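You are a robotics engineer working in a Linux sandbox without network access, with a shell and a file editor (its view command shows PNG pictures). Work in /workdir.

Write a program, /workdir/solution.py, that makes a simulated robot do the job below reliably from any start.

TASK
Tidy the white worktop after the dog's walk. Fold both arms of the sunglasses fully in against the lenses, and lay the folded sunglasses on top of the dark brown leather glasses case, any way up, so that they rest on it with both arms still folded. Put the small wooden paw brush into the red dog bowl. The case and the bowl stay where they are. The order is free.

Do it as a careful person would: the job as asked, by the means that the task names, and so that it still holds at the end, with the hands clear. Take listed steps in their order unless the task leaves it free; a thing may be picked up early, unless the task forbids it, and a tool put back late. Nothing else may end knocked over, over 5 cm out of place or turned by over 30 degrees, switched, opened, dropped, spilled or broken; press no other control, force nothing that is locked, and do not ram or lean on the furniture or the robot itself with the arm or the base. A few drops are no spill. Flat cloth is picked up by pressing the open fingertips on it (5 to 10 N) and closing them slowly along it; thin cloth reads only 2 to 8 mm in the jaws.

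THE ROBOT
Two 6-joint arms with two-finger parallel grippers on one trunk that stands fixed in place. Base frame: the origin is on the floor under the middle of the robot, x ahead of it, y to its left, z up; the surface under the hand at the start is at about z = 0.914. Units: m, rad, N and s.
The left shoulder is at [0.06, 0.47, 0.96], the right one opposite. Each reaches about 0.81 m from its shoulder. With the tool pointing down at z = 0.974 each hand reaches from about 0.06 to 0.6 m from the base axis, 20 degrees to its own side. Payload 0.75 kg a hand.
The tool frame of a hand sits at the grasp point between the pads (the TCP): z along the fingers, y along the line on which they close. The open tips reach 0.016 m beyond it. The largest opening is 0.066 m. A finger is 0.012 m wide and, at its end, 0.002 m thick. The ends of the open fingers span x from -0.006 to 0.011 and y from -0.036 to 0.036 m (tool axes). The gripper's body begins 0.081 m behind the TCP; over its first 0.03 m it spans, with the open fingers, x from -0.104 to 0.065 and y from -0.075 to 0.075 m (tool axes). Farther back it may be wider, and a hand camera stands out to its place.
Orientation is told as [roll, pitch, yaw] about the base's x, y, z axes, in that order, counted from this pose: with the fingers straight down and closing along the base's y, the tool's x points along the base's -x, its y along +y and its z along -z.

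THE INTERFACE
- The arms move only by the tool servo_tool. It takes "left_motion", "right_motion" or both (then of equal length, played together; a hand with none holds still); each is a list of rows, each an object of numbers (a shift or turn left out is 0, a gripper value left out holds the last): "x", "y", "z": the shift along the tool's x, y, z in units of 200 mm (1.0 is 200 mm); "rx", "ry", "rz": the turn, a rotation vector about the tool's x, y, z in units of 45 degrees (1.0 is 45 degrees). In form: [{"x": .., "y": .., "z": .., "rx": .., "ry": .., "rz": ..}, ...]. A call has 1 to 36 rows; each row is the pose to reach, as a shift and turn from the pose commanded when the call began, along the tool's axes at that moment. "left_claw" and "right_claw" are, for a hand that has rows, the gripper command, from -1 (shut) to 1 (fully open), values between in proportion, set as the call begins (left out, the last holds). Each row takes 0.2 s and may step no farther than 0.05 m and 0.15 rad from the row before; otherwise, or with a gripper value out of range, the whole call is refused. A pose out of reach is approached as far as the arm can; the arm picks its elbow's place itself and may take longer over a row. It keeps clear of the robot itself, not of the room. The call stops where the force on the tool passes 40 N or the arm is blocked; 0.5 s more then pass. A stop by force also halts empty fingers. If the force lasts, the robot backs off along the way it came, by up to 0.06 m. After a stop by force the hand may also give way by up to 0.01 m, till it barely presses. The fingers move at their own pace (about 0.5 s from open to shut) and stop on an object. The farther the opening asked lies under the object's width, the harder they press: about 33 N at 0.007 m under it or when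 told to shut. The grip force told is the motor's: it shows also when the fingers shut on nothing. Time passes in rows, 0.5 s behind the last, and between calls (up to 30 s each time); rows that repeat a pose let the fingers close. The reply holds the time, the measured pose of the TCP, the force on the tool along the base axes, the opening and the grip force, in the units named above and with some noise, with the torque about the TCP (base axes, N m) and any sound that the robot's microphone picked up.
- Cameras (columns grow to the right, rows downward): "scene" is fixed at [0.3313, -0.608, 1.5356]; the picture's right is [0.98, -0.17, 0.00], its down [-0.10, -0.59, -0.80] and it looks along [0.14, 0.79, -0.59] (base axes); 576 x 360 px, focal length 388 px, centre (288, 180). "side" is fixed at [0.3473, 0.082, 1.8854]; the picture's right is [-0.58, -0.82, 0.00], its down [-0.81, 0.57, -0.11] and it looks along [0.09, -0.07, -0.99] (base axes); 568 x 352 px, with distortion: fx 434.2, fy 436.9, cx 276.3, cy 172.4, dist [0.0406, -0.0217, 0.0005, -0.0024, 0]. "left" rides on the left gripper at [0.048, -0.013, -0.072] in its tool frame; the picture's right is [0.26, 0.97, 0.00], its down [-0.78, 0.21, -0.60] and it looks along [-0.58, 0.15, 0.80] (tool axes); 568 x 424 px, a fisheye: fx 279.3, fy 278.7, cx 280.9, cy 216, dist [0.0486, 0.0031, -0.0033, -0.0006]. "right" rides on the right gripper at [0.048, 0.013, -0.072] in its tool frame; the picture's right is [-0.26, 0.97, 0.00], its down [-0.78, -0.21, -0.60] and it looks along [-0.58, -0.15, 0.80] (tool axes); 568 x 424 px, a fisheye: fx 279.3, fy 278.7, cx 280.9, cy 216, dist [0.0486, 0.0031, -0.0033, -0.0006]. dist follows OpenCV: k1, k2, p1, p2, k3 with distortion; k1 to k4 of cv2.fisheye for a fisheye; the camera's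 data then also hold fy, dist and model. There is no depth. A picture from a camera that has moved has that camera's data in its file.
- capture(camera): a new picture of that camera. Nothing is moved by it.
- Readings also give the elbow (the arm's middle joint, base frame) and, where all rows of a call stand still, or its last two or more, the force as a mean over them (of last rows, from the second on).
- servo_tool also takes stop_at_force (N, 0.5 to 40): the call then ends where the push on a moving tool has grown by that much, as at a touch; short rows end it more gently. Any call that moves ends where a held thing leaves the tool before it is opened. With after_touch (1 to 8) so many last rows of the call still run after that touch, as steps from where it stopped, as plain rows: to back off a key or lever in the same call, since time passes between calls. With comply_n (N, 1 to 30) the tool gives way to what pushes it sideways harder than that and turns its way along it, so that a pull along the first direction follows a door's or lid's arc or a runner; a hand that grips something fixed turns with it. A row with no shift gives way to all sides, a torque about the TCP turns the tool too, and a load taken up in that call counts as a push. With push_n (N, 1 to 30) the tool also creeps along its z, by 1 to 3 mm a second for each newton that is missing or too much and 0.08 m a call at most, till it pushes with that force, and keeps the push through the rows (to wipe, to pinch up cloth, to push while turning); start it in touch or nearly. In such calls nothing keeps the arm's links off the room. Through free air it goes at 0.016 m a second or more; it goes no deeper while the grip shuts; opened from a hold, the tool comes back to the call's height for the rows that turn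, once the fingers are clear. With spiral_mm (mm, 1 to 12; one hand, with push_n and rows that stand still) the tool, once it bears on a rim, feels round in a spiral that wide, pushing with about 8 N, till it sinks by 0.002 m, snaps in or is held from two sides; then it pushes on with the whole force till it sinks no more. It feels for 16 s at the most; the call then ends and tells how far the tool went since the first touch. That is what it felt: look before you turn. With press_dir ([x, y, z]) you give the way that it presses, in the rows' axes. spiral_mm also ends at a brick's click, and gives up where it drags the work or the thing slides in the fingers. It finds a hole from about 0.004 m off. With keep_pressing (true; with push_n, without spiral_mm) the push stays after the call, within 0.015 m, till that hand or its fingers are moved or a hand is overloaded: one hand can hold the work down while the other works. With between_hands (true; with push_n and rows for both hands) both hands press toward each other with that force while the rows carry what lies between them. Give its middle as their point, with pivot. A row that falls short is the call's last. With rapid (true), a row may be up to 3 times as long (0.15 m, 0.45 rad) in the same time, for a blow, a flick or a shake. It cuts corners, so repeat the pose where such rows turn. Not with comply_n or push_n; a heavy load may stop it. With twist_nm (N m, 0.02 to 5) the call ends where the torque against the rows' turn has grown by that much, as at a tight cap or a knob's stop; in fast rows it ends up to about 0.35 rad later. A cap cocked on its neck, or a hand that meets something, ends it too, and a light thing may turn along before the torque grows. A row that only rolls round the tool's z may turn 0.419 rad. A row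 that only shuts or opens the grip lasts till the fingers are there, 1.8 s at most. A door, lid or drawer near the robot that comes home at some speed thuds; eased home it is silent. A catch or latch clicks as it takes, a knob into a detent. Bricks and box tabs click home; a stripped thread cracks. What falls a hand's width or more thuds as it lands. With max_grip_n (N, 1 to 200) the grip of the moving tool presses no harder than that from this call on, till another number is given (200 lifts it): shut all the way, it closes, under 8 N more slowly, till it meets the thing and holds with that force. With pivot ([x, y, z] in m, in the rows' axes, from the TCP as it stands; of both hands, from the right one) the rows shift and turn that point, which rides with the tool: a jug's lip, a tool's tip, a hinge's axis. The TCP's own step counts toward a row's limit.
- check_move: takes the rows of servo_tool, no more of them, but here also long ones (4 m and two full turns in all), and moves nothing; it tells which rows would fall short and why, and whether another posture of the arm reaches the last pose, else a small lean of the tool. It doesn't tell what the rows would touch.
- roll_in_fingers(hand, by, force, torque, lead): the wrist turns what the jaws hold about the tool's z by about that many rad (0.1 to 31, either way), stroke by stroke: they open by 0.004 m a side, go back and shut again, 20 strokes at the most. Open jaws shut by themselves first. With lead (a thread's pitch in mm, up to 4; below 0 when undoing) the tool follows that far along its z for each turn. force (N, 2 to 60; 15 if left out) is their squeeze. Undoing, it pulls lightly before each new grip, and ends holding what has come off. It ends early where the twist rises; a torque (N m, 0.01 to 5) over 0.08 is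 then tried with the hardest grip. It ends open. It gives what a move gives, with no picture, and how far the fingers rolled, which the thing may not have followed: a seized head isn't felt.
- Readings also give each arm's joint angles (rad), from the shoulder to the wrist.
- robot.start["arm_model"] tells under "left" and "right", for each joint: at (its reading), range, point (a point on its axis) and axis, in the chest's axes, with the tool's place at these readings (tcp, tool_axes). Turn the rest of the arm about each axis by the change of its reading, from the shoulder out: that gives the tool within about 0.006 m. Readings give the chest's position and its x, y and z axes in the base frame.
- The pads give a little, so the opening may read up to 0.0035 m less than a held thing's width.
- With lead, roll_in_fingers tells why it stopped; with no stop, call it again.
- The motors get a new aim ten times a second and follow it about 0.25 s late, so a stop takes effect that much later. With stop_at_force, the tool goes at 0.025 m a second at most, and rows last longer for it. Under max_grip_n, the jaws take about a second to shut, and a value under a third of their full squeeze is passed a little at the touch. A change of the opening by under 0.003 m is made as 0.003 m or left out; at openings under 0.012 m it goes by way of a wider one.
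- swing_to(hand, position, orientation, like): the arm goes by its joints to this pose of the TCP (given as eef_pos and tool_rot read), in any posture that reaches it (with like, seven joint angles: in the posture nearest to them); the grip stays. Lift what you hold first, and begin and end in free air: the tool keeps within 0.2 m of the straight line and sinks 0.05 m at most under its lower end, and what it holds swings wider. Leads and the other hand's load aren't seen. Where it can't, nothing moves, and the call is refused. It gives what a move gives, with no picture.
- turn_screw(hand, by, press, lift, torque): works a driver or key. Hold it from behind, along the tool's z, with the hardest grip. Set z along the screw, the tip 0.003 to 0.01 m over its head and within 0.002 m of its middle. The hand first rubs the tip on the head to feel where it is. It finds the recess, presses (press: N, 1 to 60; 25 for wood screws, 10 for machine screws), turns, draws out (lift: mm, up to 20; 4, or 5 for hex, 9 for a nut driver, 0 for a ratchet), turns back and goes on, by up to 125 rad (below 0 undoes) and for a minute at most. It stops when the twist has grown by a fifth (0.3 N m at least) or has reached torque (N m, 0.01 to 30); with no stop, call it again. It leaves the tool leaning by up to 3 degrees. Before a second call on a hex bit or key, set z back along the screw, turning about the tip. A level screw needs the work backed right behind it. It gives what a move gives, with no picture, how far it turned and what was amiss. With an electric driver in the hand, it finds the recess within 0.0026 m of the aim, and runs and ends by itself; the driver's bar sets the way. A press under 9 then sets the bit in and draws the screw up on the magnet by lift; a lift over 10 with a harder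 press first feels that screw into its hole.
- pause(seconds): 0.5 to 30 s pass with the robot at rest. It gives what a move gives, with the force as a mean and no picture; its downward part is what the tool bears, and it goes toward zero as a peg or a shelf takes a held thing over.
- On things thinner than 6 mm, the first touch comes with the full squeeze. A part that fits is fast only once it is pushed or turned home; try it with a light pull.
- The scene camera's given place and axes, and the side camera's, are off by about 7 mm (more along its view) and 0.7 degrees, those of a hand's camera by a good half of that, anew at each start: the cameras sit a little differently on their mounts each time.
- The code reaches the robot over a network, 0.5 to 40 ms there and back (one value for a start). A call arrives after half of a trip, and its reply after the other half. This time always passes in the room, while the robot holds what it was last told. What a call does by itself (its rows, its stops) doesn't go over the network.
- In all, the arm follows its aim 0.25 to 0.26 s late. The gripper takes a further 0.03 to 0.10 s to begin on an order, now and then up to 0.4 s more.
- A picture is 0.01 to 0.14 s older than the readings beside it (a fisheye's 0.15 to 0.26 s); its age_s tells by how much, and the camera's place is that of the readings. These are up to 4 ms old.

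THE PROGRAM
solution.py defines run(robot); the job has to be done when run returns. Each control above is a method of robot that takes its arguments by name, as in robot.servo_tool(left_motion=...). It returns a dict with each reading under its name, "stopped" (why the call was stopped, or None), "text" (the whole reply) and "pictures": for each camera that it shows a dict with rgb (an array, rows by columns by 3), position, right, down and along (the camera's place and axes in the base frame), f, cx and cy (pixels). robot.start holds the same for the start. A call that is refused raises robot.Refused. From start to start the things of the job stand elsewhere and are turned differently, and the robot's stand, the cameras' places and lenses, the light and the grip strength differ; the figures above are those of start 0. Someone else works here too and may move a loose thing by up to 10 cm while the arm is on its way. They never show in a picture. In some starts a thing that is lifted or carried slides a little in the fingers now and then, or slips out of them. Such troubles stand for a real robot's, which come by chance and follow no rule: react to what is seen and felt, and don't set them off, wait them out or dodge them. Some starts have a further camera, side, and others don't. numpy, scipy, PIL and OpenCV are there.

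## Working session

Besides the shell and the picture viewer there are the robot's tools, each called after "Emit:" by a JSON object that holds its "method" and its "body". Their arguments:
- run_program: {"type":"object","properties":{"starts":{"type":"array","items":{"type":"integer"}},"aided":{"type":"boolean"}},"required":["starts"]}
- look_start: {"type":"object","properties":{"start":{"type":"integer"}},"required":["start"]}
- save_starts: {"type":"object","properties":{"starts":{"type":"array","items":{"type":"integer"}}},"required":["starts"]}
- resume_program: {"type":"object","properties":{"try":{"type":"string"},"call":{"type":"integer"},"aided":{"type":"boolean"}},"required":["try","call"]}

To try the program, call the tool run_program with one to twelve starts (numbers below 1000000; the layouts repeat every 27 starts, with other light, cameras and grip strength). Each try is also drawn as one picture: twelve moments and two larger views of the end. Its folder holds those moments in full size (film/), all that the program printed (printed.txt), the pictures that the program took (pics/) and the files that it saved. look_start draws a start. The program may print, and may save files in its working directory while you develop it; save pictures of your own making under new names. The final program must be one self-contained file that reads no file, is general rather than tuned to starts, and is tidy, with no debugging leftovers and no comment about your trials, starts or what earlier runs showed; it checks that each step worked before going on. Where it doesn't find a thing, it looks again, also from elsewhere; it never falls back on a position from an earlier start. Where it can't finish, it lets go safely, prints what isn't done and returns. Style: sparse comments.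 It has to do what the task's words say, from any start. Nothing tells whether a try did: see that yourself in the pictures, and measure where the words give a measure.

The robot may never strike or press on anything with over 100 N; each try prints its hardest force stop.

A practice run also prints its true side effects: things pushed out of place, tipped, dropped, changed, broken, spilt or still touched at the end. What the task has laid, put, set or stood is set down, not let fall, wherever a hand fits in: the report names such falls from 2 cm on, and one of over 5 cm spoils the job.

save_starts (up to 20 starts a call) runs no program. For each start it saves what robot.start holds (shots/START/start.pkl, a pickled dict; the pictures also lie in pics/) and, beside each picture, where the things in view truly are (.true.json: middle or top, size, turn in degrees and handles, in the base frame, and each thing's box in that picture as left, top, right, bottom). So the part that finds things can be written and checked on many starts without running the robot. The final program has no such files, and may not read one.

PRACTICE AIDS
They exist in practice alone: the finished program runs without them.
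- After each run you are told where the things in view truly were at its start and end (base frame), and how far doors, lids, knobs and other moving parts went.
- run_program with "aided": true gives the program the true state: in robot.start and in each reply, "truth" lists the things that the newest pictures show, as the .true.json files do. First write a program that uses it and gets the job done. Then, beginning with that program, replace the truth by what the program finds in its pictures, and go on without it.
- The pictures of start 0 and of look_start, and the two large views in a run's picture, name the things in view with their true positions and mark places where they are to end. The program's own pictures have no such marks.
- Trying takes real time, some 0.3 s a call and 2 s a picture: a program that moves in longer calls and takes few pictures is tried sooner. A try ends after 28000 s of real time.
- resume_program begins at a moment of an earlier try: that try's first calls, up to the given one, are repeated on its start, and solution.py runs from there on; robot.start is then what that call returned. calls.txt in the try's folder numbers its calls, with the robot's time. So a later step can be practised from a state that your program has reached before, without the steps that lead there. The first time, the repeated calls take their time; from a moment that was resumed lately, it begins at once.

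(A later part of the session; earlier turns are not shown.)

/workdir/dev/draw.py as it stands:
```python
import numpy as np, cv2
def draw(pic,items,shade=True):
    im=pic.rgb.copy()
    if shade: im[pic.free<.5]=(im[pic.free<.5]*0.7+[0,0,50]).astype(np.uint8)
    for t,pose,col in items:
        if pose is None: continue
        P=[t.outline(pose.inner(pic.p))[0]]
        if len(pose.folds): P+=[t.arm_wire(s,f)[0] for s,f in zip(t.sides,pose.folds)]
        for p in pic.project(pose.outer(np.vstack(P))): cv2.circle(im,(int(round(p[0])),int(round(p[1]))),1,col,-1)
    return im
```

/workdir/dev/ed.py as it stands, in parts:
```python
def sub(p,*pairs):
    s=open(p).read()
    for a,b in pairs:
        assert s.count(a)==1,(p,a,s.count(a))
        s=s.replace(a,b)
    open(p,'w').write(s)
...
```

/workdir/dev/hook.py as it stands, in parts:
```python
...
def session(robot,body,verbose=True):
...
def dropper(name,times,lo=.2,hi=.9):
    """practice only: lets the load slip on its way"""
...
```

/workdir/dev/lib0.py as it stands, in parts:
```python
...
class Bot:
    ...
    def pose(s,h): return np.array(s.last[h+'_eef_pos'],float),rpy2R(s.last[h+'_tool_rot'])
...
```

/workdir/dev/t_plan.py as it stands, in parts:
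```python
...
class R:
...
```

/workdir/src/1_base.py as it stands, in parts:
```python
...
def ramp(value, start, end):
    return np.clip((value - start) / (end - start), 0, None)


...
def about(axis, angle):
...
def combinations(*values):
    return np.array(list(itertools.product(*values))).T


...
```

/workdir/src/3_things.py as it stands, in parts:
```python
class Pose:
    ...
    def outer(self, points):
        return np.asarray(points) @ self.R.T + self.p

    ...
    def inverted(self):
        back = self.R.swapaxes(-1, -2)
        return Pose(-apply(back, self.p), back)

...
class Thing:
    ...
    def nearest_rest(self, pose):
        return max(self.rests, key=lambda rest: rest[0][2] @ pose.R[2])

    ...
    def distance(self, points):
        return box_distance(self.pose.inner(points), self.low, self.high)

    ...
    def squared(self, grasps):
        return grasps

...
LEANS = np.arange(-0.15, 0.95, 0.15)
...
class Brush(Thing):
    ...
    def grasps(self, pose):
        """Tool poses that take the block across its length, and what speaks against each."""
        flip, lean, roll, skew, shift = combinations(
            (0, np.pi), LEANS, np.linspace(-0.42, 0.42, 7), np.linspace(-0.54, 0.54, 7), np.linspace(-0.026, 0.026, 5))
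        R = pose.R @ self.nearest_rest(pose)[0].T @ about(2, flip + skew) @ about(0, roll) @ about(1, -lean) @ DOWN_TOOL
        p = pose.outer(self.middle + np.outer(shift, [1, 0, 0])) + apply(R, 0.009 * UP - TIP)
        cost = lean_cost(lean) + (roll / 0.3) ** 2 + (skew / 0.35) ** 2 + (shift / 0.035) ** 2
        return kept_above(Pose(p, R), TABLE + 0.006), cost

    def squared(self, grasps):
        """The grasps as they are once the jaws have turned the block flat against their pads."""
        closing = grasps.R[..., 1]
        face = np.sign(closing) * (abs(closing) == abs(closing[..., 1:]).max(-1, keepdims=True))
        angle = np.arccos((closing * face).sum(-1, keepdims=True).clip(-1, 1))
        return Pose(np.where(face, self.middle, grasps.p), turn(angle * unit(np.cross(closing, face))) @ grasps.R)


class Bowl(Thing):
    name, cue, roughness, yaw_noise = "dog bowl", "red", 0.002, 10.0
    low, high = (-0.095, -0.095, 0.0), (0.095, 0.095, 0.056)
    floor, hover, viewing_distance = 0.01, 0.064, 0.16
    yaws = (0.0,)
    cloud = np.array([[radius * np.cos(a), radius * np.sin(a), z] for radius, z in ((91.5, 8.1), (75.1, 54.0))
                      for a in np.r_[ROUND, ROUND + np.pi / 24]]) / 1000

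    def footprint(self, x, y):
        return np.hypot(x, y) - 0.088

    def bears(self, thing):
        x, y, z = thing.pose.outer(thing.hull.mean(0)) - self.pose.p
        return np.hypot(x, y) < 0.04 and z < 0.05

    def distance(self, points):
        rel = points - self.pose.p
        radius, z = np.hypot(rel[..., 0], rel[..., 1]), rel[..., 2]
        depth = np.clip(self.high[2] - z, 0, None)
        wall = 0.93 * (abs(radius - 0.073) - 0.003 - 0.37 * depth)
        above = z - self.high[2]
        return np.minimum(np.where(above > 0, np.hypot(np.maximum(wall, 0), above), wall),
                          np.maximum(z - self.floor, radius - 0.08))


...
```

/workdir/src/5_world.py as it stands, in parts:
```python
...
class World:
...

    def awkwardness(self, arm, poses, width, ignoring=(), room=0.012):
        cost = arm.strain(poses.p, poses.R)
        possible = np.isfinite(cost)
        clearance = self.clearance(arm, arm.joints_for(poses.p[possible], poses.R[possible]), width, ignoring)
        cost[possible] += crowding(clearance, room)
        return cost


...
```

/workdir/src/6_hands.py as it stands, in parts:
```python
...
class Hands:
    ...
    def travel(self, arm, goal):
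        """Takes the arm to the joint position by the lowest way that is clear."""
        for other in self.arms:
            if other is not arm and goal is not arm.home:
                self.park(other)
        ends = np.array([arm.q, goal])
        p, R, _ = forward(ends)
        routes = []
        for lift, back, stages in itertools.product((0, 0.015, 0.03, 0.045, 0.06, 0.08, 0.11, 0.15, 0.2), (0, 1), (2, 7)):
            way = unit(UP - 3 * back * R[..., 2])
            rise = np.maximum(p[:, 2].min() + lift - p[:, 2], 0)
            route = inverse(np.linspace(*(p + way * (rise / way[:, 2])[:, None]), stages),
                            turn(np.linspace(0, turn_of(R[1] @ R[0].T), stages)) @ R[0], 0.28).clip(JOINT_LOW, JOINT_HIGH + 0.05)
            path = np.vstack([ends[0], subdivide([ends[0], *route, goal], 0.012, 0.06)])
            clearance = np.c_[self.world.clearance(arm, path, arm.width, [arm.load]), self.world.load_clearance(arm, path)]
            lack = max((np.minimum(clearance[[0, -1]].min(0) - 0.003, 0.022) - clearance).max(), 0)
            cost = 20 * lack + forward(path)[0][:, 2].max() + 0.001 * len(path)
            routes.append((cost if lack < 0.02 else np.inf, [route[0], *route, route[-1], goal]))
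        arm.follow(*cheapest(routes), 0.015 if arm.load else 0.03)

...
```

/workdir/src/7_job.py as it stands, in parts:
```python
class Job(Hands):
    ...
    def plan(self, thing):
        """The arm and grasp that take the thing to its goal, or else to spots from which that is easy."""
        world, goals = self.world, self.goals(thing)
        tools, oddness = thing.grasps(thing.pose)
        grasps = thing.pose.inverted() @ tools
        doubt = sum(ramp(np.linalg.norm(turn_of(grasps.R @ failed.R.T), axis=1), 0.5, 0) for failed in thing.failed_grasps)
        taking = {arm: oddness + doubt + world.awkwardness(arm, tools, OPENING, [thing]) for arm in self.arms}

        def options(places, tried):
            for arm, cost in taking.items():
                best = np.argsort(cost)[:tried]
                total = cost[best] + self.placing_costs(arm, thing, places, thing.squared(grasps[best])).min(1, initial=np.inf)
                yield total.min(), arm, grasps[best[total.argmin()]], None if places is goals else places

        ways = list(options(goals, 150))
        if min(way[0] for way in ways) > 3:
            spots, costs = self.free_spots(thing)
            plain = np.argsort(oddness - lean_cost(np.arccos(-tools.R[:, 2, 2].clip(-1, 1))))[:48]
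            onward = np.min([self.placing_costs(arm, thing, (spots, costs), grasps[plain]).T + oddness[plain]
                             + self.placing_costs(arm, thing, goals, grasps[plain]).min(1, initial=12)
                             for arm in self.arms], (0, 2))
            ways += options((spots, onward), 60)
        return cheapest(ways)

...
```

```bash
cd /workdir && cat src/4_arm.py && cat dev/hook.py && cat dev/ed.py
```

```text
UPPER_ARM, CRANK, FOREARM, HAND = np.hypot(0.3, 0.06), np.arctan2(0.06, 0.3), 0.3, 0.2
FLANGE = about(1, np.pi / 2)
JOINT_LOW = np.array([-2.0, -1.6, CRANK, -2.2, 0.3, -2.9])
JOINT_HIGH = np.array([2.0, 1.17, 2.95, 2.2, 2.1, 2.9])
LEVERS = np.array([0.6, 0.6, 0.45, 0.2, 0.2, 0.05])


def forward(q):
    """The tool's position and axes and the elbow's position, counted from the shoulder."""
    q = np.moveaxis(np.asarray(q), -1, 0)
    waist = about(2, q[0])
    elbow = UPPER_ARM * (waist @ about(1, q[1] + CRANK))[..., 2]
    forearm = waist @ about(1, q[1] + q[2] - np.pi / 2)
    R = forearm @ about(0, q[3]) @ about(1, q[4]) @ about(0, q[5]) @ FLANGE
    return elbow + FOREARM * forearm[..., 0] + HAND * R[..., 2], R, elbow


def inverse(p, R, least_bend=0.0):
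    x, y, z = np.moveaxis(p - HAND * R[..., 2], -1, 0)
    cosine = (x * x + y * y + z * z - UPPER_ARM ** 2 - FOREARM ** 2) / (2 * UPPER_ARM * FOREARM)
    bend = np.arccos(np.clip(cosine, -1, np.cos(least_bend)))
    waist = np.arctan2(y, x)
    lift = np.arctan2(np.hypot(x, y), z) - np.arctan2(FOREARM * np.sin(bend), UPPER_ARM + FOREARM * np.cos(bend))
    m = about(1, np.pi / 2 - lift - bend) @ about(2, -waist) @ R @ FLANGE.T
    return np.stack([waist, lift - CRANK, bend + CRANK, np.arctan2(m[..., 1, 0], -m[..., 2, 0]),
                     np.arccos(np.clip(m[..., 0, 0], -1, 1)), np.arctan2(m[..., 0, 1], m[..., 0, 2])], -1)


def subdivide(path, step, angle):
    """The joint path from its second point on, in steps no longer than the given ones."""
    steps = []
    for a, b in zip(path, path[1:]):
        p, R, _ = forward(np.linspace(a, b, 9))
        shift = np.linalg.norm(np.diff(p, axis=0), axis=1).max()
        swing = np.linalg.norm(turn_of(R[1:] @ R[:-1].transpose(0, 2, 1)), axis=1).max()
        steps += list(np.linspace(a, b, 2 + int(8 * max(shift / step, swing / angle)))[1:])
    return np.array(steps)


def sag_and_play(q):
    """How far each joint hangs off its command, and how far friction holds it back."""
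    forearm = about(1, q[1] + q[2] - np.pi / 2)
    hand = forearm @ about(0, q[3]) @ about(1, q[4])
    moment = np.cross(UP, hand[:, 0])
    sag = np.array([0, 0.0225 * np.sin(q[1] + CRANK) + 0.0137 * forearm[0, 0] + 0.0027 * hand[0, 0],
                    0.0056 * forearm[0, 0] + 0.0037 * hand[0, 0],
                    0.006 * moment @ forearm[:, 0], 0.006 * moment @ hand[:, 1], 0])
    return sag, np.array([0.003, 0.0104 + 0.4 * abs(sag[1]), 0.0075, 0.003, 0.004, 0.003])


class Arm:
    """An arm with its hand camera. Poses and joint angles are the true ones, as far as they are known."""

    spread = np.array([0.012, 0.008, 0.008, 0.04, 0.03, 0.03, 0.006, 0.006, 0.003])
    drift = np.array([0, 0, 0, 0.002, 0.002, 0.002, 0.0005, 0.0005, 0.0005])

    def __init__(self, robot, name):
        self.robot, self.name = robot, name
        self.seat = np.add(robot.start["chest position"], robot.start["arm_model"][name]["point"][1])
        self.shoulder, self.offsets = self.seat.copy(), np.zeros(6)
        self.home = inverse(np.array([0.19, 0.0, 0.07]), about(1, -0.4) @ DOWN_TOOL)
        self.command = self.aim = self.load = self.held = None
        self.side, self.trims = np.zeros(6), np.zeros((2, 6))
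        self.take(robot.start)
        picture = Picture(robot.start["pictures"][name])
        p, R, _ = forward(self.read)
        self.mount = self.given_mount = Pose((picture.p - self.seat - p) @ R, R.T @ picture.R)
        self.finger_views = []

    def take(self, reply):
        self.reply, self.width = reply, reply[self.name + "_grip_width"]
        R = Rotation.from_euler("xyz", reply[self.name + "_tool_rot"]).as_matrix() @ DOWN_TOOL
        self.read = inverse(reply[self.name + "_eef_pos"] - self.seat, R)

    @property
    def q(self):
        return self.read + self.offsets

    @property
    def tool(self):
        p, R, _ = forward(self.q)
        return Pose(p + self.shoulder, R)

    @property
    def aimed(self):
        p, R, _ = forward(self.aim + self.offsets)
        return Pose(p + self.shoulder, R)

    @property
    def parked(self):
        return (abs(self.q - self.home) * LEVERS).max() < 0.04

    @property
    def outstretched(self):
        """So nearly straight that the joints' friction alone can read as an overload."""
        return self.read[2] - CRANK < 0.72

    def joints_for(self, p, R):
        return inverse(p - self.shoulder, R, 0.28)

    def strain(self, p, R):
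        """How awkward the poses are for this arm; infinite where it cannot take them."""
        q = self.joints_for(p, R)
        stretch = np.linalg.norm(p - HAND * R[..., 2] - self.shoulder, axis=-1)
        room = np.minimum(q - JOINT_LOW, JOINT_HIGH - q).min(-1)
        cost = (ramp(stretch, 0.575, 0.598) ** 2 + ramp(room, 0.25, 0) ** 2
                + 0.1 * q[..., 3] ** 2 + 0.05 * q[..., 5] ** 2)
        return np.where((stretch < 0.598) & (room > 0), cost, np.inf)

    def balls(self, q, width):
        p, R, elbow = forward(q)
        hand = np.vstack([finger_balls(width), BODY_BALLS])
        wrist = p - HAND * R[..., 2]
        forearm = wrist[..., None, :] + (elbow - wrist)[..., None, :] * np.linspace(0.2, 1, 5)[:, None]
        centres = np.concatenate([p[..., None, :] + hand[:, :3] @ R.swapaxes(-1, -2), forearm], -2)
        return centres + self.shoulder, np.r_[hand[:, 3], np.full(5, 0.045)]

    def anchor(self):
        """Rows count from the commanded pose, which is unknown at first and after a stop: set it anew."""
        command = self.read - sag_and_play(self.read)[0]
        p, R, _ = forward(command)
        try:
            self.take(self.robot.swing_to(
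                hand=self.name, position=(p + self.seat).tolist(), like=self.reply[self.name + "_joint angles"],
                orientation=Rotation.from_matrix(R @ DOWN_TOOL).as_euler("xyz").tolist()))
        except self.robot.Refused:
            command = self.read
        self.command = command

    def get_ready(self):
        if self.command is None:
            self.anchor()
            self.aim, self.side = self.read, np.zeros(6)

    def command_for(self, motion):
        """The command that holds the aim: it leads the joints by their sag and, the way they move, by their play."""
        self.side = np.clip(self.side + motion / 0.001, -1, 1)
        sag, play = sag_and_play(self.aim)
        return self.aim - sag + self.side * play + (self.trims * [1 - self.side, 1 + self.side]).sum(0) / 2

    def send(self, commands, patience=5, **options):
        commands = subdivide([self.command, *commands], 0.045, 0.135)
        for part in np.array_split(commands, -(-len(commands) // 36)):
            (p0, R0, _), (p, R, _) = forward(self.command), forward(part)
            rows = np.c_[(p - p0) @ R0 / 0.2, turn_of(R0.T @ R) / (np.pi / 4)].tolist()
            options[self.name + "_motion"] = [dict(zip(("x", "y", "z", "rx", "ry", "rz"), row)) for row in rows]
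            self.take(self.robot.servo_tool(**options))
            trouble = self.reply["stopped"] or next((key for key in self.reply if "out of reach" in key), None)
            self.command = None if trouble else part[-1]
            if trouble and "force" in trouble and self.outstretched and patience:
                self.anchor()
                reached = np.linalg.norm((commands - self.read) * LEVERS, axis=1).argmin()
                return self.send([*commands[reached + 1:], commands[-1]], patience - 1, **options)
            if trouble:
                raise Setback(f"the {self.name} arm {trouble}")

    def follow(self, path, pace=0.03):
        """Goes through the joint positions at so many metres a row."""
        self.get_ready()
        commands = []
        for aim in subdivide([self.aim, *(np.array(path) - self.offsets)], pace, 0.04 + 2 * pace):
            motion, self.aim = aim - self.aim, aim
            commands.append(self.command_for(motion))
        self.send(commands + commands[-1:] * 2)

    def settle(self, rounds=4):
        for _ in range(rounds):
            (wanted, _, _), (p, R, _) = forward(self.aim), forward(self.read)
            if np.linalg.norm(wanted - p) < 0.0013:
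                break
            error = inverse(wanted, R) - self.read
            error *= abs(error) * LEVERS > 0.0005
            self.trims = np.clip(self.trims + 0.6 * error * [self.side < -0.9, self.side > 0.9], -0.015, 0.015)
            self.send([self.command_for(np.sign(error) + error * LEVERS)] * 2)

    def sink_to(self, height):
        """Lowers the tool till it is down at the height or presses lightly on something."""
        allowance = 0.007
        while allowance > 0 and self.tool.p[2] > height + 0.0007:
            step = min(self.tool.p[2] - height + 0.0007, allowance)
            allowance -= step
            self.line(self.aimed.shifted(-step * UP), 0.004)

    def line(self, goal, pace=0.008):
        self.get_ready()
        start = self.aimed
        step = start.step_to(goal)
        steps = np.linspace(0, step, 2 + int(1.1 * np.linalg.norm(step[:3]) / pace))[1:]
        self.follow(self.joints_for(start.p + steps[:, :3], turn(steps[:, 3:]) @ start.R), pace)

    def grip(self, width):
        self.get_ready()
        claw = float(np.clip(2 * width / OPENING - 1, -1, 1))
        self.send([self.command] * 4, **{self.name + "_claw": claw})

    def nudge(self, step):
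        self.offsets, self.shoulder = self.offsets + step[:6], self.shoulder + step[6:]

    def motions(self, point):
        """The shift and turn of a point that rides with the camera, for each calibrated figure."""
        p, R, _ = forward(self.q + 1e-5 * np.eye(6))
        tool = self.tool
        turns = turn_of(R @ tool.R.T)
        shifts = p + self.shoulder - tool.p + np.cross(turns, point - tool.p)
        return np.c_[np.c_[shifts, turns].T / 1e-5, np.eye(6, 3)]

    def place(self, picture):
        camera = self.tool @ self.mount
        picture.p, picture.R = camera.p, camera.R

    def calibrate_mount(self, picture):
        """Finds how the camera sits on the hand from the outline of the open fingers in its first pictures."""
        if self.width < 0.06 or len(self.finger_views) > 4:
            return
        self.finger_views.append(picture)
        shares = np.linspace(0.15, 0.93, 14), np.linspace(0.25, 0.75, 5), np.linspace(0.06, 0.9, 14)
        points, ways = along_segments(FINGER_EDGE + [0, self.width / 2, 0], shares)
        points, ways = np.vstack([points, points * [1, -1, 1]]), np.vstack([-ways, ways * [1, -1, 1]])
        prior, error = np.diag(np.array([0.003, 0.003, 0.005, 0.004, 0.004, 0.004]) ** -2), np.zeros(6)
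        self.mount = self.given_mount
        for reach in (28, 24, 20, 12, 8, 4, 3, 3):
            normal, pull = prior.copy(), -prior @ error
            for view in self.finger_views:
                view.p, view.R = self.mount.p, self.mount.R
                pixels, normals = view.normals(points, ways)
                offset, strength = view.seek("dark", pixels, normals, reach)
                slopes = -view.slopes(points, normals, rigid_motions(points - view.p))
                weighted = slopes * (4 * (strength > 0.15) / (1 + (4 * offset / reach) ** 2))[:, None]
                normal, pull = normal + weighted.T @ slopes, pull + weighted.T @ offset
            error = error + np.linalg.solve(normal, pull)
            self.mount = self.given_mount.moved(error)

    def hide_in(self, picture, own):
        for part, side in itertools.product((FINGER_BLADE, FINGER_ROOT), (1, -1)):
            picture.hide(self.tool.outer((part + [0, self.width / 2, 0]) * [1, side, 1]))
        if not own:
            centres, radii = self.balls(self.q, self.width)
            for centre, radius in zip(centres[radii > 0.02], radii[radii > 0.02]):
                picture.hide(centre + 0.9 * radius * BALL)


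class FixedCamera:
    spread = np.array([0.008, 0.008, 0.01, 0.01, 0.01, 0.01])

    def __init__(self, name, data):
        picture = Picture(data)
        self.name, self.pose = name, Pose(picture.p, picture.R)

    def nudge(self, step):
        self.pose = self.pose.moved(step)

    def motions(self, point):
        return np.vstack([rigid_motions(point - self.pose.p).T, np.eye(3, 6, 3)])

    def place(self, picture):
        picture.p, picture.R = self.pose.p, self.pose.R
import sys, os, time, pickle, traceback
import numpy as np, cv2
import main as M
from draw import draw
NAMES={'sunglasses':'pair of sunglasses','glasses case':'leather glasses case','paw brush':'paw brush','dog bowl':'dog food bowl'}
class Spy:
    def __init__(s,r):
        s.r=r;s.start=dict(r.start);s.Refused=r.Refused;s.log=[('start',{},s.start)];s.T={};s.n=0;s.t=0;s.note(r.start)
        if 'arm_model' not in s.start: s.start['arm_model']=pickle.load(open('/workdir/shots/0/start.pkl','rb'))['arm_model']
        if len(s.start.get('pictures') or {})<3:
            s.start['pictures']={c:r.capture(camera=c)['pictures'][c] for c in('scene','left','right')}
    def note(s,r):
        for t in r.get('truth',[]) or []: s.T[t['name']]=t
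        s.t=r.get('time_s',s.t)
    def __getattr__(s,n):
        def f(**k):
            r=getattr(s.r,n)(**k);s.log.append((n,k,r));s.note(r);s.n+=1
            extra={a:b for a,b in r.items() if a not in s.start and a not in('truth','taken','stops so far') and 'stopped' not in a and 'mean force' not in a and 'joints allow' not in a}
            if r.get('stopped') or extra: print('   !!',s.n,str(r.get('stopped'))[:70],extra)
            return r
        return f
    def state(s):
        T=s.T;g=T.get('pair of sunglasses',{})
        return ' '.join(f"{n[0]}{T[n]['now']}" for n in('left sunglasses arm','right sunglasses arm') if n in T)+f" G {g.get('centre')} {g.get('yaw')} {g.get('tilt')}"
SPY=[None];COSTS=[None]
def wrap(cls,name,after=None,before=None):
    f=getattr(cls,name)
    def g(self,*a,**k):
        if before: before(self,*a,**k)
        r=f(self,*a,**k)
        if after: after(self,r,*a,**k)
        return r
    setattr(cls,name,g)
def desc(t):
    p=t.pose
    return f"{t.name[:5]} {(p.p*1e3).round().astype(int)} y{np.degrees(p.yaw):.0f} t{np.degrees(np.arccos(np.clip(p.R[2,2],-1,1))):.0f}"+(f" f{np.degrees(p.folds).round()} {t.sighting.arms_seen.round(2)}" if len(p.folds) else '')
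def looked(w,seen,eye,*a,**k):
    n=SPY[0].n
    print(f'  {n} look',eye.name,'|',' | '.join(desc(t) if t in (w.glasses,w.brush) else t.name[-4:] for t in seen),'| missed',[t.name for t in w.things if t.missed])
    im=draw(w.picture,[(t,t.pose,(0,255,0) if t in seen else (255,0,255)) for t in w.things],False)
    cv2.imwrite(f'v{n:03d}_{eye.name}.jpg',im[...,::-1])
def lag(a):
    return ((M.forward(a.read)[0]-M.forward(a.aim)[0])*1e3).round(1)
def install(verbose=True):
    if getattr(M,'hooked',0): return
    M.hooked=1
    cheapest=M.cheapest
    def noted(o):
        o=list(o);COSTS[0]=[x[0] for x in o];return cheapest(o)
    M.cheapest=noted
    wrap(M.World,'look',looked)
    if verbose:
        wrap(M.Arm,'follow',lambda a,r,*x,**k:print(f'  {SPY[0].n} follow',a.name,(a.tool.p*1e3).round(),'lag',lag(a),'t',SPY[0].t))
        wrap(M.Arm,'settle',lambda a,r,*x,**k:print(f'  {SPY[0].n} settle',lag(a),a.reply[a.name+'_contact_force']))
    wrap(M.Arm,'grip',lambda a,r,*x,**k:print(f'  {SPY[0].n} grip',x,a.width,a.reply[a.name+'_grip_force']))
    for n in('fold','transfer','pick','put','recover','survey'): wrap(M.Job,n,before=lambda j,*a,n=n:print(SPY[0].n,n.upper(),*[getattr(x,'name','') for x in a]))
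    wrap(M.Job,'plan',lambda j,r,t:print('  plan',np.round(COSTS[0],1),r[0].name,'grasp',(r[1].p*1e3).round(),r[1].R[:,1:].T.round(2).tolist(),'' if r[2] is None else 'RELAY'))
def session(robot,body,verbose=True):
    import io,contextlib
    install(verbose);spy=SPY[0]=Spy(robot);t=time.time();out=io.StringIO()
    with contextlib.redirect_stdout(out):
        try: body(spy)
        except Exception: print('\n'.join('ERR '+l for l in traceback.format_exc().splitlines()[-7:]))
    open('full.txt','w').write(out.getvalue())
    print('\n'.join(l[:90] for l in out.getvalue().splitlines() if l.startswith(('Setback','Not done','ERR','   !!'))))
    pickle.dump(spy.log,open('log.pkl','wb'));print('calls',spy.n,'sim',spy.t,'real',round(time.time()-t))
def dropper(name,times,lo=.2,hi=.9):
    """practice only: lets the load slip on its way"""
    f=M.Arm.send;left=[times];M.TRIES=times+4;rng=[None]
    def send(a,commands,*x,**o):
        if rng[0] is None: rng[0]=np.random.default_rng(int(abs(a.read.sum())*1e5))
        if a.load and a.load.name==name and left[0] and len(commands)>10:
            left[0]-=1;n=int(len(commands)*rng[0].uniform(lo,hi))
            f(a,commands[:n]);z=SPY[0].T[NAMES[name]]['centre'][2]
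            f(a,commands[n:n+2],**{a.name+'_claw':min(2*(a.width+.005)/.066-1,1.)});f(a,commands[n+1:n+2]*2,**{a.name+'_claw':-1.})
            T=SPY[0].T[NAMES[name]];raise M.Setback(f"DROP {n}/{len(commands)} {z} {T['centre']} {T['yaw']} {T['tilt']} {SPY[0].state()[:12]}")
        f(a,commands,*x,**o)
    M.Arm.send=send
def sub(p,*pairs):
    s=open(p).read()
    for a,b in pairs:
        assert s.count(a)==1,(p,a,s.count(a))
        s=s.replace(a,b)
    open(p,'w').write(s)
def between(p,a,b,new):
    s=open(p).read();i=s.index(a);j=s.index(b,i) if b else len(s)
    open(p,'w').write(s[:i]+new+s[j:])
```

```bash
cd /workdir && cat src/1_base.py && cat dev/t_plan.py dev/t_flat.py dev/t_why.py | head -120
```

```text
"""Fold the sunglasses, lay them on their case and put the paw brush into the dog bowl."""
import collections
import contextlib
import copy
import itertools

import cv2
import numpy as np
from scipy.spatial.transform import Rotation

TRIES = 5
TABLE = 0.914
UP = np.array([0.0, 0.0, 1.0])
DOWN_TOOL = np.diag([-1.0, 1.0, -1.0])
OPENING = 0.066
TIP = np.array([0.003, 0.0, 0.0165])

# A finger in tool axes, y counted from its pad: the edges that the hand camera sees, and its root.
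FINGER_EDGE = np.array([[18.3, 22.5, -34.4], [7.9, 0.3, 17.0], [-1.9, 0.0, 16.3], [-26.6, 6.7, -52.4]]) / 1000
FINGER_BLADE = np.vstack([FINGER_EDGE, [[0.019, 0.0045, -0.038], [-0.03, 0.007, -0.058]]])
FINGER_ROOT = np.array([[x, y, z] for x in (-20, 19) for y, z in
                        ((4.5, -36), (27, -37), (32, -46), (29, -57), (26, -75), (4, -75))]) / 1000

# Balls (x, y, z, radius) that cover a finger, and the gripper's body with some room to spare.
FINGER_BALLS = np.array([[x, y, z, radius] for xs, y, z, radius in (
    ((0, 6), 2, 15, 2), ((-1, 6.5), 2.5, 11, 2.5), ((-2.5, 7), 3, 6, 3), ((-4, 7), 4.5, -2, 4.5), ((-6, 7), 8, -14, 7),
    ((-9, 8), 12, -30, 10), ((-12, 5), 17, -52, 15)) for x in xs]) / 1000
BODY_BALLS = np.array([[0, -50, -105, 42], [0, 0, -105, 42], [0, 50, -105, 42], [46, -13, -86, 30], [46, 13, -86, 30],
                       [-75, 0, -110, 42], [-80, 0, -140, 45], [0, 0, -150, 50], [0, 0, -200, 50]]) / 1000

CELL = 0.004
GRID = np.stack(np.meshgrid(np.arange(0.1, 0.9, CELL), np.arange(-0.56, 0.62, CELL), indexing="ij"), -1)


class Setback(Exception):
    """A step did not work and has to be taken up afresh."""


def unit(v):
    return v / (np.linalg.norm(v, axis=-1, keepdims=True) + 1e-12)


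def ramp(value, start, end):
    return np.clip((value - start) / (end - start), 0, None)


def turn(vector):
    return Rotation.from_rotvec(vector).as_matrix()


def turn_of(matrix):
    return Rotation.from_matrix(matrix).as_rotvec()


def about(axis, angle):
    angle = np.asarray(angle, float)
    i, j = (axis + 1) % 3, (axis + 2) % 3
    m = np.zeros(angle.shape + (3, 3))
    m[..., axis, axis] = 1
    m[..., i, i] = m[..., j, j] = np.cos(angle)
    m[..., j, i] = np.sin(angle)
    m[..., i, j] = -np.sin(angle)
    return m


def apply(matrix, vector):
    return (matrix @ np.asarray(vector)[..., None])[..., 0]


def along_segments(corners, shares):
    """Points at the given shares of each segment of a polyline, and the directions there."""
    points = [a + np.outer(t, b - a) for a, b, t in zip(corners, corners[1:], shares)]
    ways = [np.tile(unit(b - a), (len(t), 1)) for a, b, t in zip(corners, corners[1:], shares)]
    return np.vstack(points), np.vstack(ways)


def evenly(n):
    return (np.arange(n) + 0.5) / n


def silhouette(cloud, eye, n=48):
    """Points and directions round the outline of a convex body as seen from the eye."""
    sight = unit(cloud.mean(0) - eye)
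    across = unit(np.cross([0.3, 1.0, 0.1], sight))
    rel = cloud - eye
    flat = np.c_[rel @ across, rel @ np.cross(sight, across)] / np.maximum(rel @ sight, 1e-3)[:, None]
    first = cv2.convexHull(flat.astype(np.float32), returnPoints=False)[:, 0]
    second = np.roll(first, -1)
    length = np.linalg.norm(flat[second] - flat[first], axis=1)
    run = np.r_[0, np.cumsum(length)]
    at = evenly(n) * run[-1]
    k = np.searchsorted(run, at) - 1
    step = cloud[second[k]] - cloud[first[k]]
    return cloud[first[k]] + step * ((at - run[k]) / length[k])[:, None], unit(step)


def box_distance(points, low, high):
    gap = np.maximum(np.asarray(low) - points, points - np.asarray(high))
    return np.linalg.norm(np.maximum(gap, 0), axis=-1) + np.minimum(gap.max(-1), 0)


def polyline_distance(points, corners):
    rel, ways = points[..., None, :] - corners[:-1], np.diff(corners, axis=0)
    shares = np.clip((rel * ways).sum(-1) / (ways * ways).sum(-1), 0, 1)
    return np.linalg.norm(rel - shares[..., None] * ways, axis=-1).min(-1)


def combinations(*values):
    return np.array(list(itertools.product(*values))).T


def crowding(clearance, room):
    return np.where(clearance > -0.002, 2 * ramp(clearance, room, 0) ** 2, np.inf)


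def finger_balls(width):
    finger = FINGER_BALLS + [0, width / 2, 0, 0]
    return np.vstack([finger, finger * [1, -1, 1, 1]])


BALL = unit(np.array([corner for corner in itertools.product((-1, 0, 1), repeat=3) if any(corner)]))
import sys,time,pickle;sys.path.insert(0,'dev')
from main import *
from data import *
import hook
c0=hook.M.cheapest
def noted(o):
    o=list(o);hook.COSTS[0]=[x[0] for x in o];return c0(o)
hook.M.cheapest=noted
class R:
    def capture(s,camera): return s.start
N=['dog food bowl','pair of sunglasses','leather glasses case','paw brush']
def setup(s):
    r=R();r.start,T=start(s);j=Job(r);w=j.world
    for t,n in zip(w.things,N): t.pose=Pose(np.r_[T[n]['centre'][:2],TABLE],about(2,np.radians(T[n]['yaw']+90*(t is w.glasses))),np.radians([87,82]) if t is w.glasses else ())
    w.clutter=Clutter([w.take_picture(c) for c in w.cameras],w.things)
    return j,w
if __name__=='__main__':
  from mont import mont
  ims=[]
  for s in range(27):
    j,w=setup(s);o=[];t0=time.time()
    im=np.dstack([w.clutter.bare*120]*3).astype(np.uint8);im[w.clutter.low==0]=[0,0,255];im[w.clutter.tall<=0.03]=[255,200,0]
    G=np.dstack([GRID,np.full(GRID.shape[:2],TABLE+.005)])
    for t in w.things: im[t.distance(G)<0]=[0,255,0]
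    for t in(w.glasses,w.brush):
        try: a,g,sp=j.plan(t)
        except Setback: o.append('none');continue
        o.append(f'{np.round(hook.COSTS[0],1)} {a.name[0]} lean {np.arccos(-g.R[2,2]):.2f} skew {np.arcsin(abs(g.R[1 if t is w.glasses else 0,1])):.2f}')
        if sp is not None: t.pose=sp[0][sp[1].argmin()];im[t.distance(G)<0]=[255,0,0]
    print(s,' | '.join(o),round(time.time()-t0,1))
    ims.append(im[::-1,::-1].copy())
  mont(ims,'dev/a.png',6,list(range(27)))
import sys,pickle
sys.path.insert(0,'/workdir/dev')
from main import *
from mont import mont
def replay(folder):
    """yields (i, world, eye) with readings applied; caller looks"""
    L=pickle.load(open(f'/workdir/runs/{folder}/log.pkl','rb'))
    class R:
        start=L[0][2]
        def capture(s,camera): return s.cur
    r=R();w=World(r);w.T={}
    for i,(n,k,rep) in enumerate(L):
        for t in rep.get('truth',[]) or []: w.T[t['name']]=t
        if n=='capture':
            r.cur=rep;yield i,w,[e for e in w.arms+w.cameras if e.name in rep['pictures']][0]
        elif 'left_eef_pos' in rep:
            for a in w.arms: a.take(rep)
if __name__=='__main__':
  I=[];N=[]
  for i,w,e in replay('013_start6'):
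    if i>72: break
    w.look(e)
    if i in(8,34,70,72):
        g=w.glasses.sighting;u,v=np.mgrid[-.04:.04:.0002,-.085:.085:.0002]
        px=w.picture.project(w.glasses.pose.outer(np.dstack([u,v,u*0+.0055])))
        im=np.dstack([sample(c,px) for c in cv2.split(w.picture.rgb)]);im=(im*1.6).clip(0,255).astype(np.uint8)
        im[::50]=im[::50]//2+[0,100,0];im[:,25::50]=im[:,25::50]//2+[0,100,0];I.append(im);N.append(f'{i} eye {w.glasses.pose.inner(w.picture.p).round(3)}')
  mont(I,'dev/a.png',2,N)
"""RUN:thing:calls - replays the whole program on the log (as far as its calls agree) and tells why a look failed"""
import sys,pickle
sys.path.insert(0,'/workdir/dev')
from t_flat import *
for arg in sys.argv[1:]:
  f,name,sel=arg.split(':');sel=[int(x) for x in sel.split(',')]
  for i,w,e in replay(f):
    if i>max(sel): break
    t=getattr(w,name)
    if i in sel:
        pic=w.take_picture(e);known=t.pose
        sl=w.slopes(e,t,known.p);doubt=np.sqrt(np.diag(sl@w.covariance@sl.T))
        fit=t.fit(pic,known,0.004+2.5*doubt[:3].max(),max(.05,doubt[3:5].max()))
        s=known.step_to(fit);chi=s@np.linalg.inv(sl@w.covariance@sl.T+fit.noise)@s if fit.noise is not None else -1
        print(f,i,f'seen {fit.seen:.2f} sup {fit.support:.2f} con {fit.contrast:.2f} chi {chi:.0f} el {unit(pic.p-known.p)[2]:.2f}',(s*1e3).round(1),(doubt*1e3).round(1),fit.arms_seen)
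    w.look(e,t)
```

```bash
cd /workdir && cat > /tmp/e1.py <<'EOF'
import sys;sys.path.insert(0,'dev')
from ed import *
sub('src/1_base.py',('TRIES = 5','TRIES = 8'))
sub('src/3_things.py',
("""        flip, lean, roll, skew, shift = combinations(
            (0, np.pi), LEANS, np.linspace(-0.42, 0.42, 7), np.linspace(-0.54, 0.54, 7), np.linspace(-0.026, 0.026, 5))
""","""        flip, lean, roll, skew, along, aside = combinations(
            (0, np.pi), LEANS, np.linspace(-0.42, 0.42, 7), np.linspace(-0.54, 0.54, 7), np.linspace(-0.026, 0.026, 5),
            (-0.01, 0, 0.01))
"""),
("pose.outer(self.middle + np.outer(shift, [1, 0, 0]))","pose.outer(self.middle + np.c_[along, aside, 0 * along] @ rest)"),
("        R = pose.R @ self.nearest_rest(pose)[0].T @ about(2, flip + skew)","        rest, _ = self.nearest_rest(pose)\n        R = pose.R @ rest.T @ about(2, flip + skew)"),
("(shift / 0.035) ** 2\n","(along / 0.035) ** 2\n        cost += 100 * abs(aside) * (1 + 20 * abs(skew))\n"),
("0.01, 0.064, 0.16","0.01, 0.066, 0.16"))
sub('src/6_hands.py',
("""        for lift, back, stages in itertools.product((0, 0.015, 0.03, 0.045, 0.06, 0.08, 0.11, 0.15, 0.2), (0, 1), (2, 7)):
""","""        levels = np.r_[p[:, 2].min() + [0, 0.02, 0.04], p[:, 2].max() + [0, 0.008, 0.018, 0.03, 0.05, 0.08, 0.12, 0.17]]
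        for level, back, stages in itertools.product(levels, (0, 1), (2, 7)):
"""),
("np.maximum(p[:, 2].min() + lift - p[:, 2], 0)","np.maximum(level - p[:, 2], 0)"),
("- 0.003, 0.022) - clearance)","- 0.003, [0.022, 0.019]) - clearance)"))
sub('src/5_world.py',
("""    def awkwardness(self""","""    def room_for(self, thing, poses):
        return self.distance(poses.p[:, None] + thing.hull @ poses.R.swapaxes(1, 2), [thing]).min(1)

    def awkwardness(self"""))
sub('src/7_job.py',
("""        taking = {arm""","""        room = world.room_for(thing, tools @ thing.squared(grasps).inverted())
        doubt += ramp(room - min(room.max(), 0.003), 0, -0.004) ** 2
        taking = {arm"""))
EOF
python3 /tmp/e1.py && sh dev/build.sh && time python3 dev/t_plan.py
```

```text
0 [0.3 inf] r lean 0.15 skew 0.52 | [inf 6.7 4.9 7.8] r lean 0.79 skew 0.17 1.9
1 [0.2 1. ] r lean 0.15 skew 0.52 | [inf 2.1] l lean 0.61 skew 0.00 1.1
2 [0.3 inf] r lean 0.30 skew 0.52 | [inf inf 5.2 inf] r lean 0.72 skew 0.33 1.6
3 [5.8 0.2] l lean 0.45 skew 0.52 | [inf 0.1] l lean 0.30 skew 0.00 1.2
4 [0.3 inf] r lean 0.30 skew 0.52 | [inf inf  6. inf] r lean 0.79 skew 0.35 2.0
5 [0.2 inf] r lean 0.15 skew 0.52 | [inf 4.1 1.  4.4] r lean 0.60 skew 0.00 2.6
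6 [0.3 1.7] r lean 0.30 skew 0.52 | [inf 0.1] l lean 0.30 skew 0.00 1.1
7 [1.9 0.3] l lean 0.45 skew 0.52 | [inf 0.4] l lean 0.33 skew 0.00 1.2
8 [0.1 inf] r lean 0.15 skew 0.52 | [1.9 1.1] l lean 0.75 skew 0.00 1.1
9 [0.6 0.2] l lean 0.45 skew 0.52 | [inf 0.1] l lean 0.15 skew 0.00 1.3
10 [0.9 2.9] r lean 0.60 skew 0.00 | [inf 2.6] l lean 0.61 skew 0.16 0.8
11 [0.8 0.2] l lean 0.15 skew 0.52 | [inf  0.] l lean 0.00 skew 0.00 1.3
12 [0.4 2.4] r lean 0.45 skew 0.52 | [inf 3.5 3.8 3.9] l lean 0.79 skew 0.00 3.4
13 [3.4 0.5] l lean 0.45 skew 0.52 | [inf  1.] l lean 0.45 skew 0.18 1.2
14 [0.7 inf] r lean 0.60 skew 0.52 | [inf 1.4] l lean 0.76 skew 0.00 1.0
15 [0.7 0.2] l lean 0.45 skew 0.52 | [inf  0.] l lean 0.15 skew 0.00 1.3
16 [0.5 inf] r lean 0.15 skew 0.00 | [inf 1.5] l lean 0.52 skew 0.17 1.1
17 [0.3 6. ] r lean 0.30 skew 0.52 | [inf 2.7] l lean 0.90 skew 0.00 0.9
18 [0.4 6. ] r lean 0.30 skew 0.52 | [inf 1.1] l lean 0.75 skew 0.00 1.0
19 [0.2 inf] r lean 0.15 skew 0.52 | [2.2 1. ] l lean 0.60 skew 0.18 1.1
20 [0.2 3.5] r lean 0.45 skew 0.52 | [inf 0.4] l lean 0.47 skew 0.00 1.2
21 [1.  2.3] r lean 0.60 skew 0.52 | [inf 4.6 3.  4.9] r lean 0.76 skew 0.18 2.0
22 [0.2 inf] r lean 0.15 skew 0.52 | [1.4 3. ] r lean 0.61 skew 0.00 1.1
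23 [1.  7.3] r lean 0.60 skew 0.00 | [inf 1.5] l lean 0.52 skew 0.17 0.8
24 [0.6 0.1] l lean 0.30 skew 0.52 | [inf  0.] l lean 0.00 skew 0.00 1.2
25 [0.4 0.2] l lean 0.45 skew 0.52 | [inf 0.1] l lean 0.15 skew 0.00 1.2
26 [1.3 1.2] l lean 0.75 skew 0.52 | [inf 1.7] l lean 0.76 skew 0.18 0.9
real	0m39.364s
user	0m36.235s
sys	0m3.256s
```

```bash
cd /workdir && cat > solution.py <<'EOF'
import sys
sys.path.insert(0,'/workdir/dev')
from hook import *
def run(robot):
    dropper('paw brush',3,.3,.62);M.TRIES=10
    session(robot,M.run)
EOF
```

```text
(no output)
```

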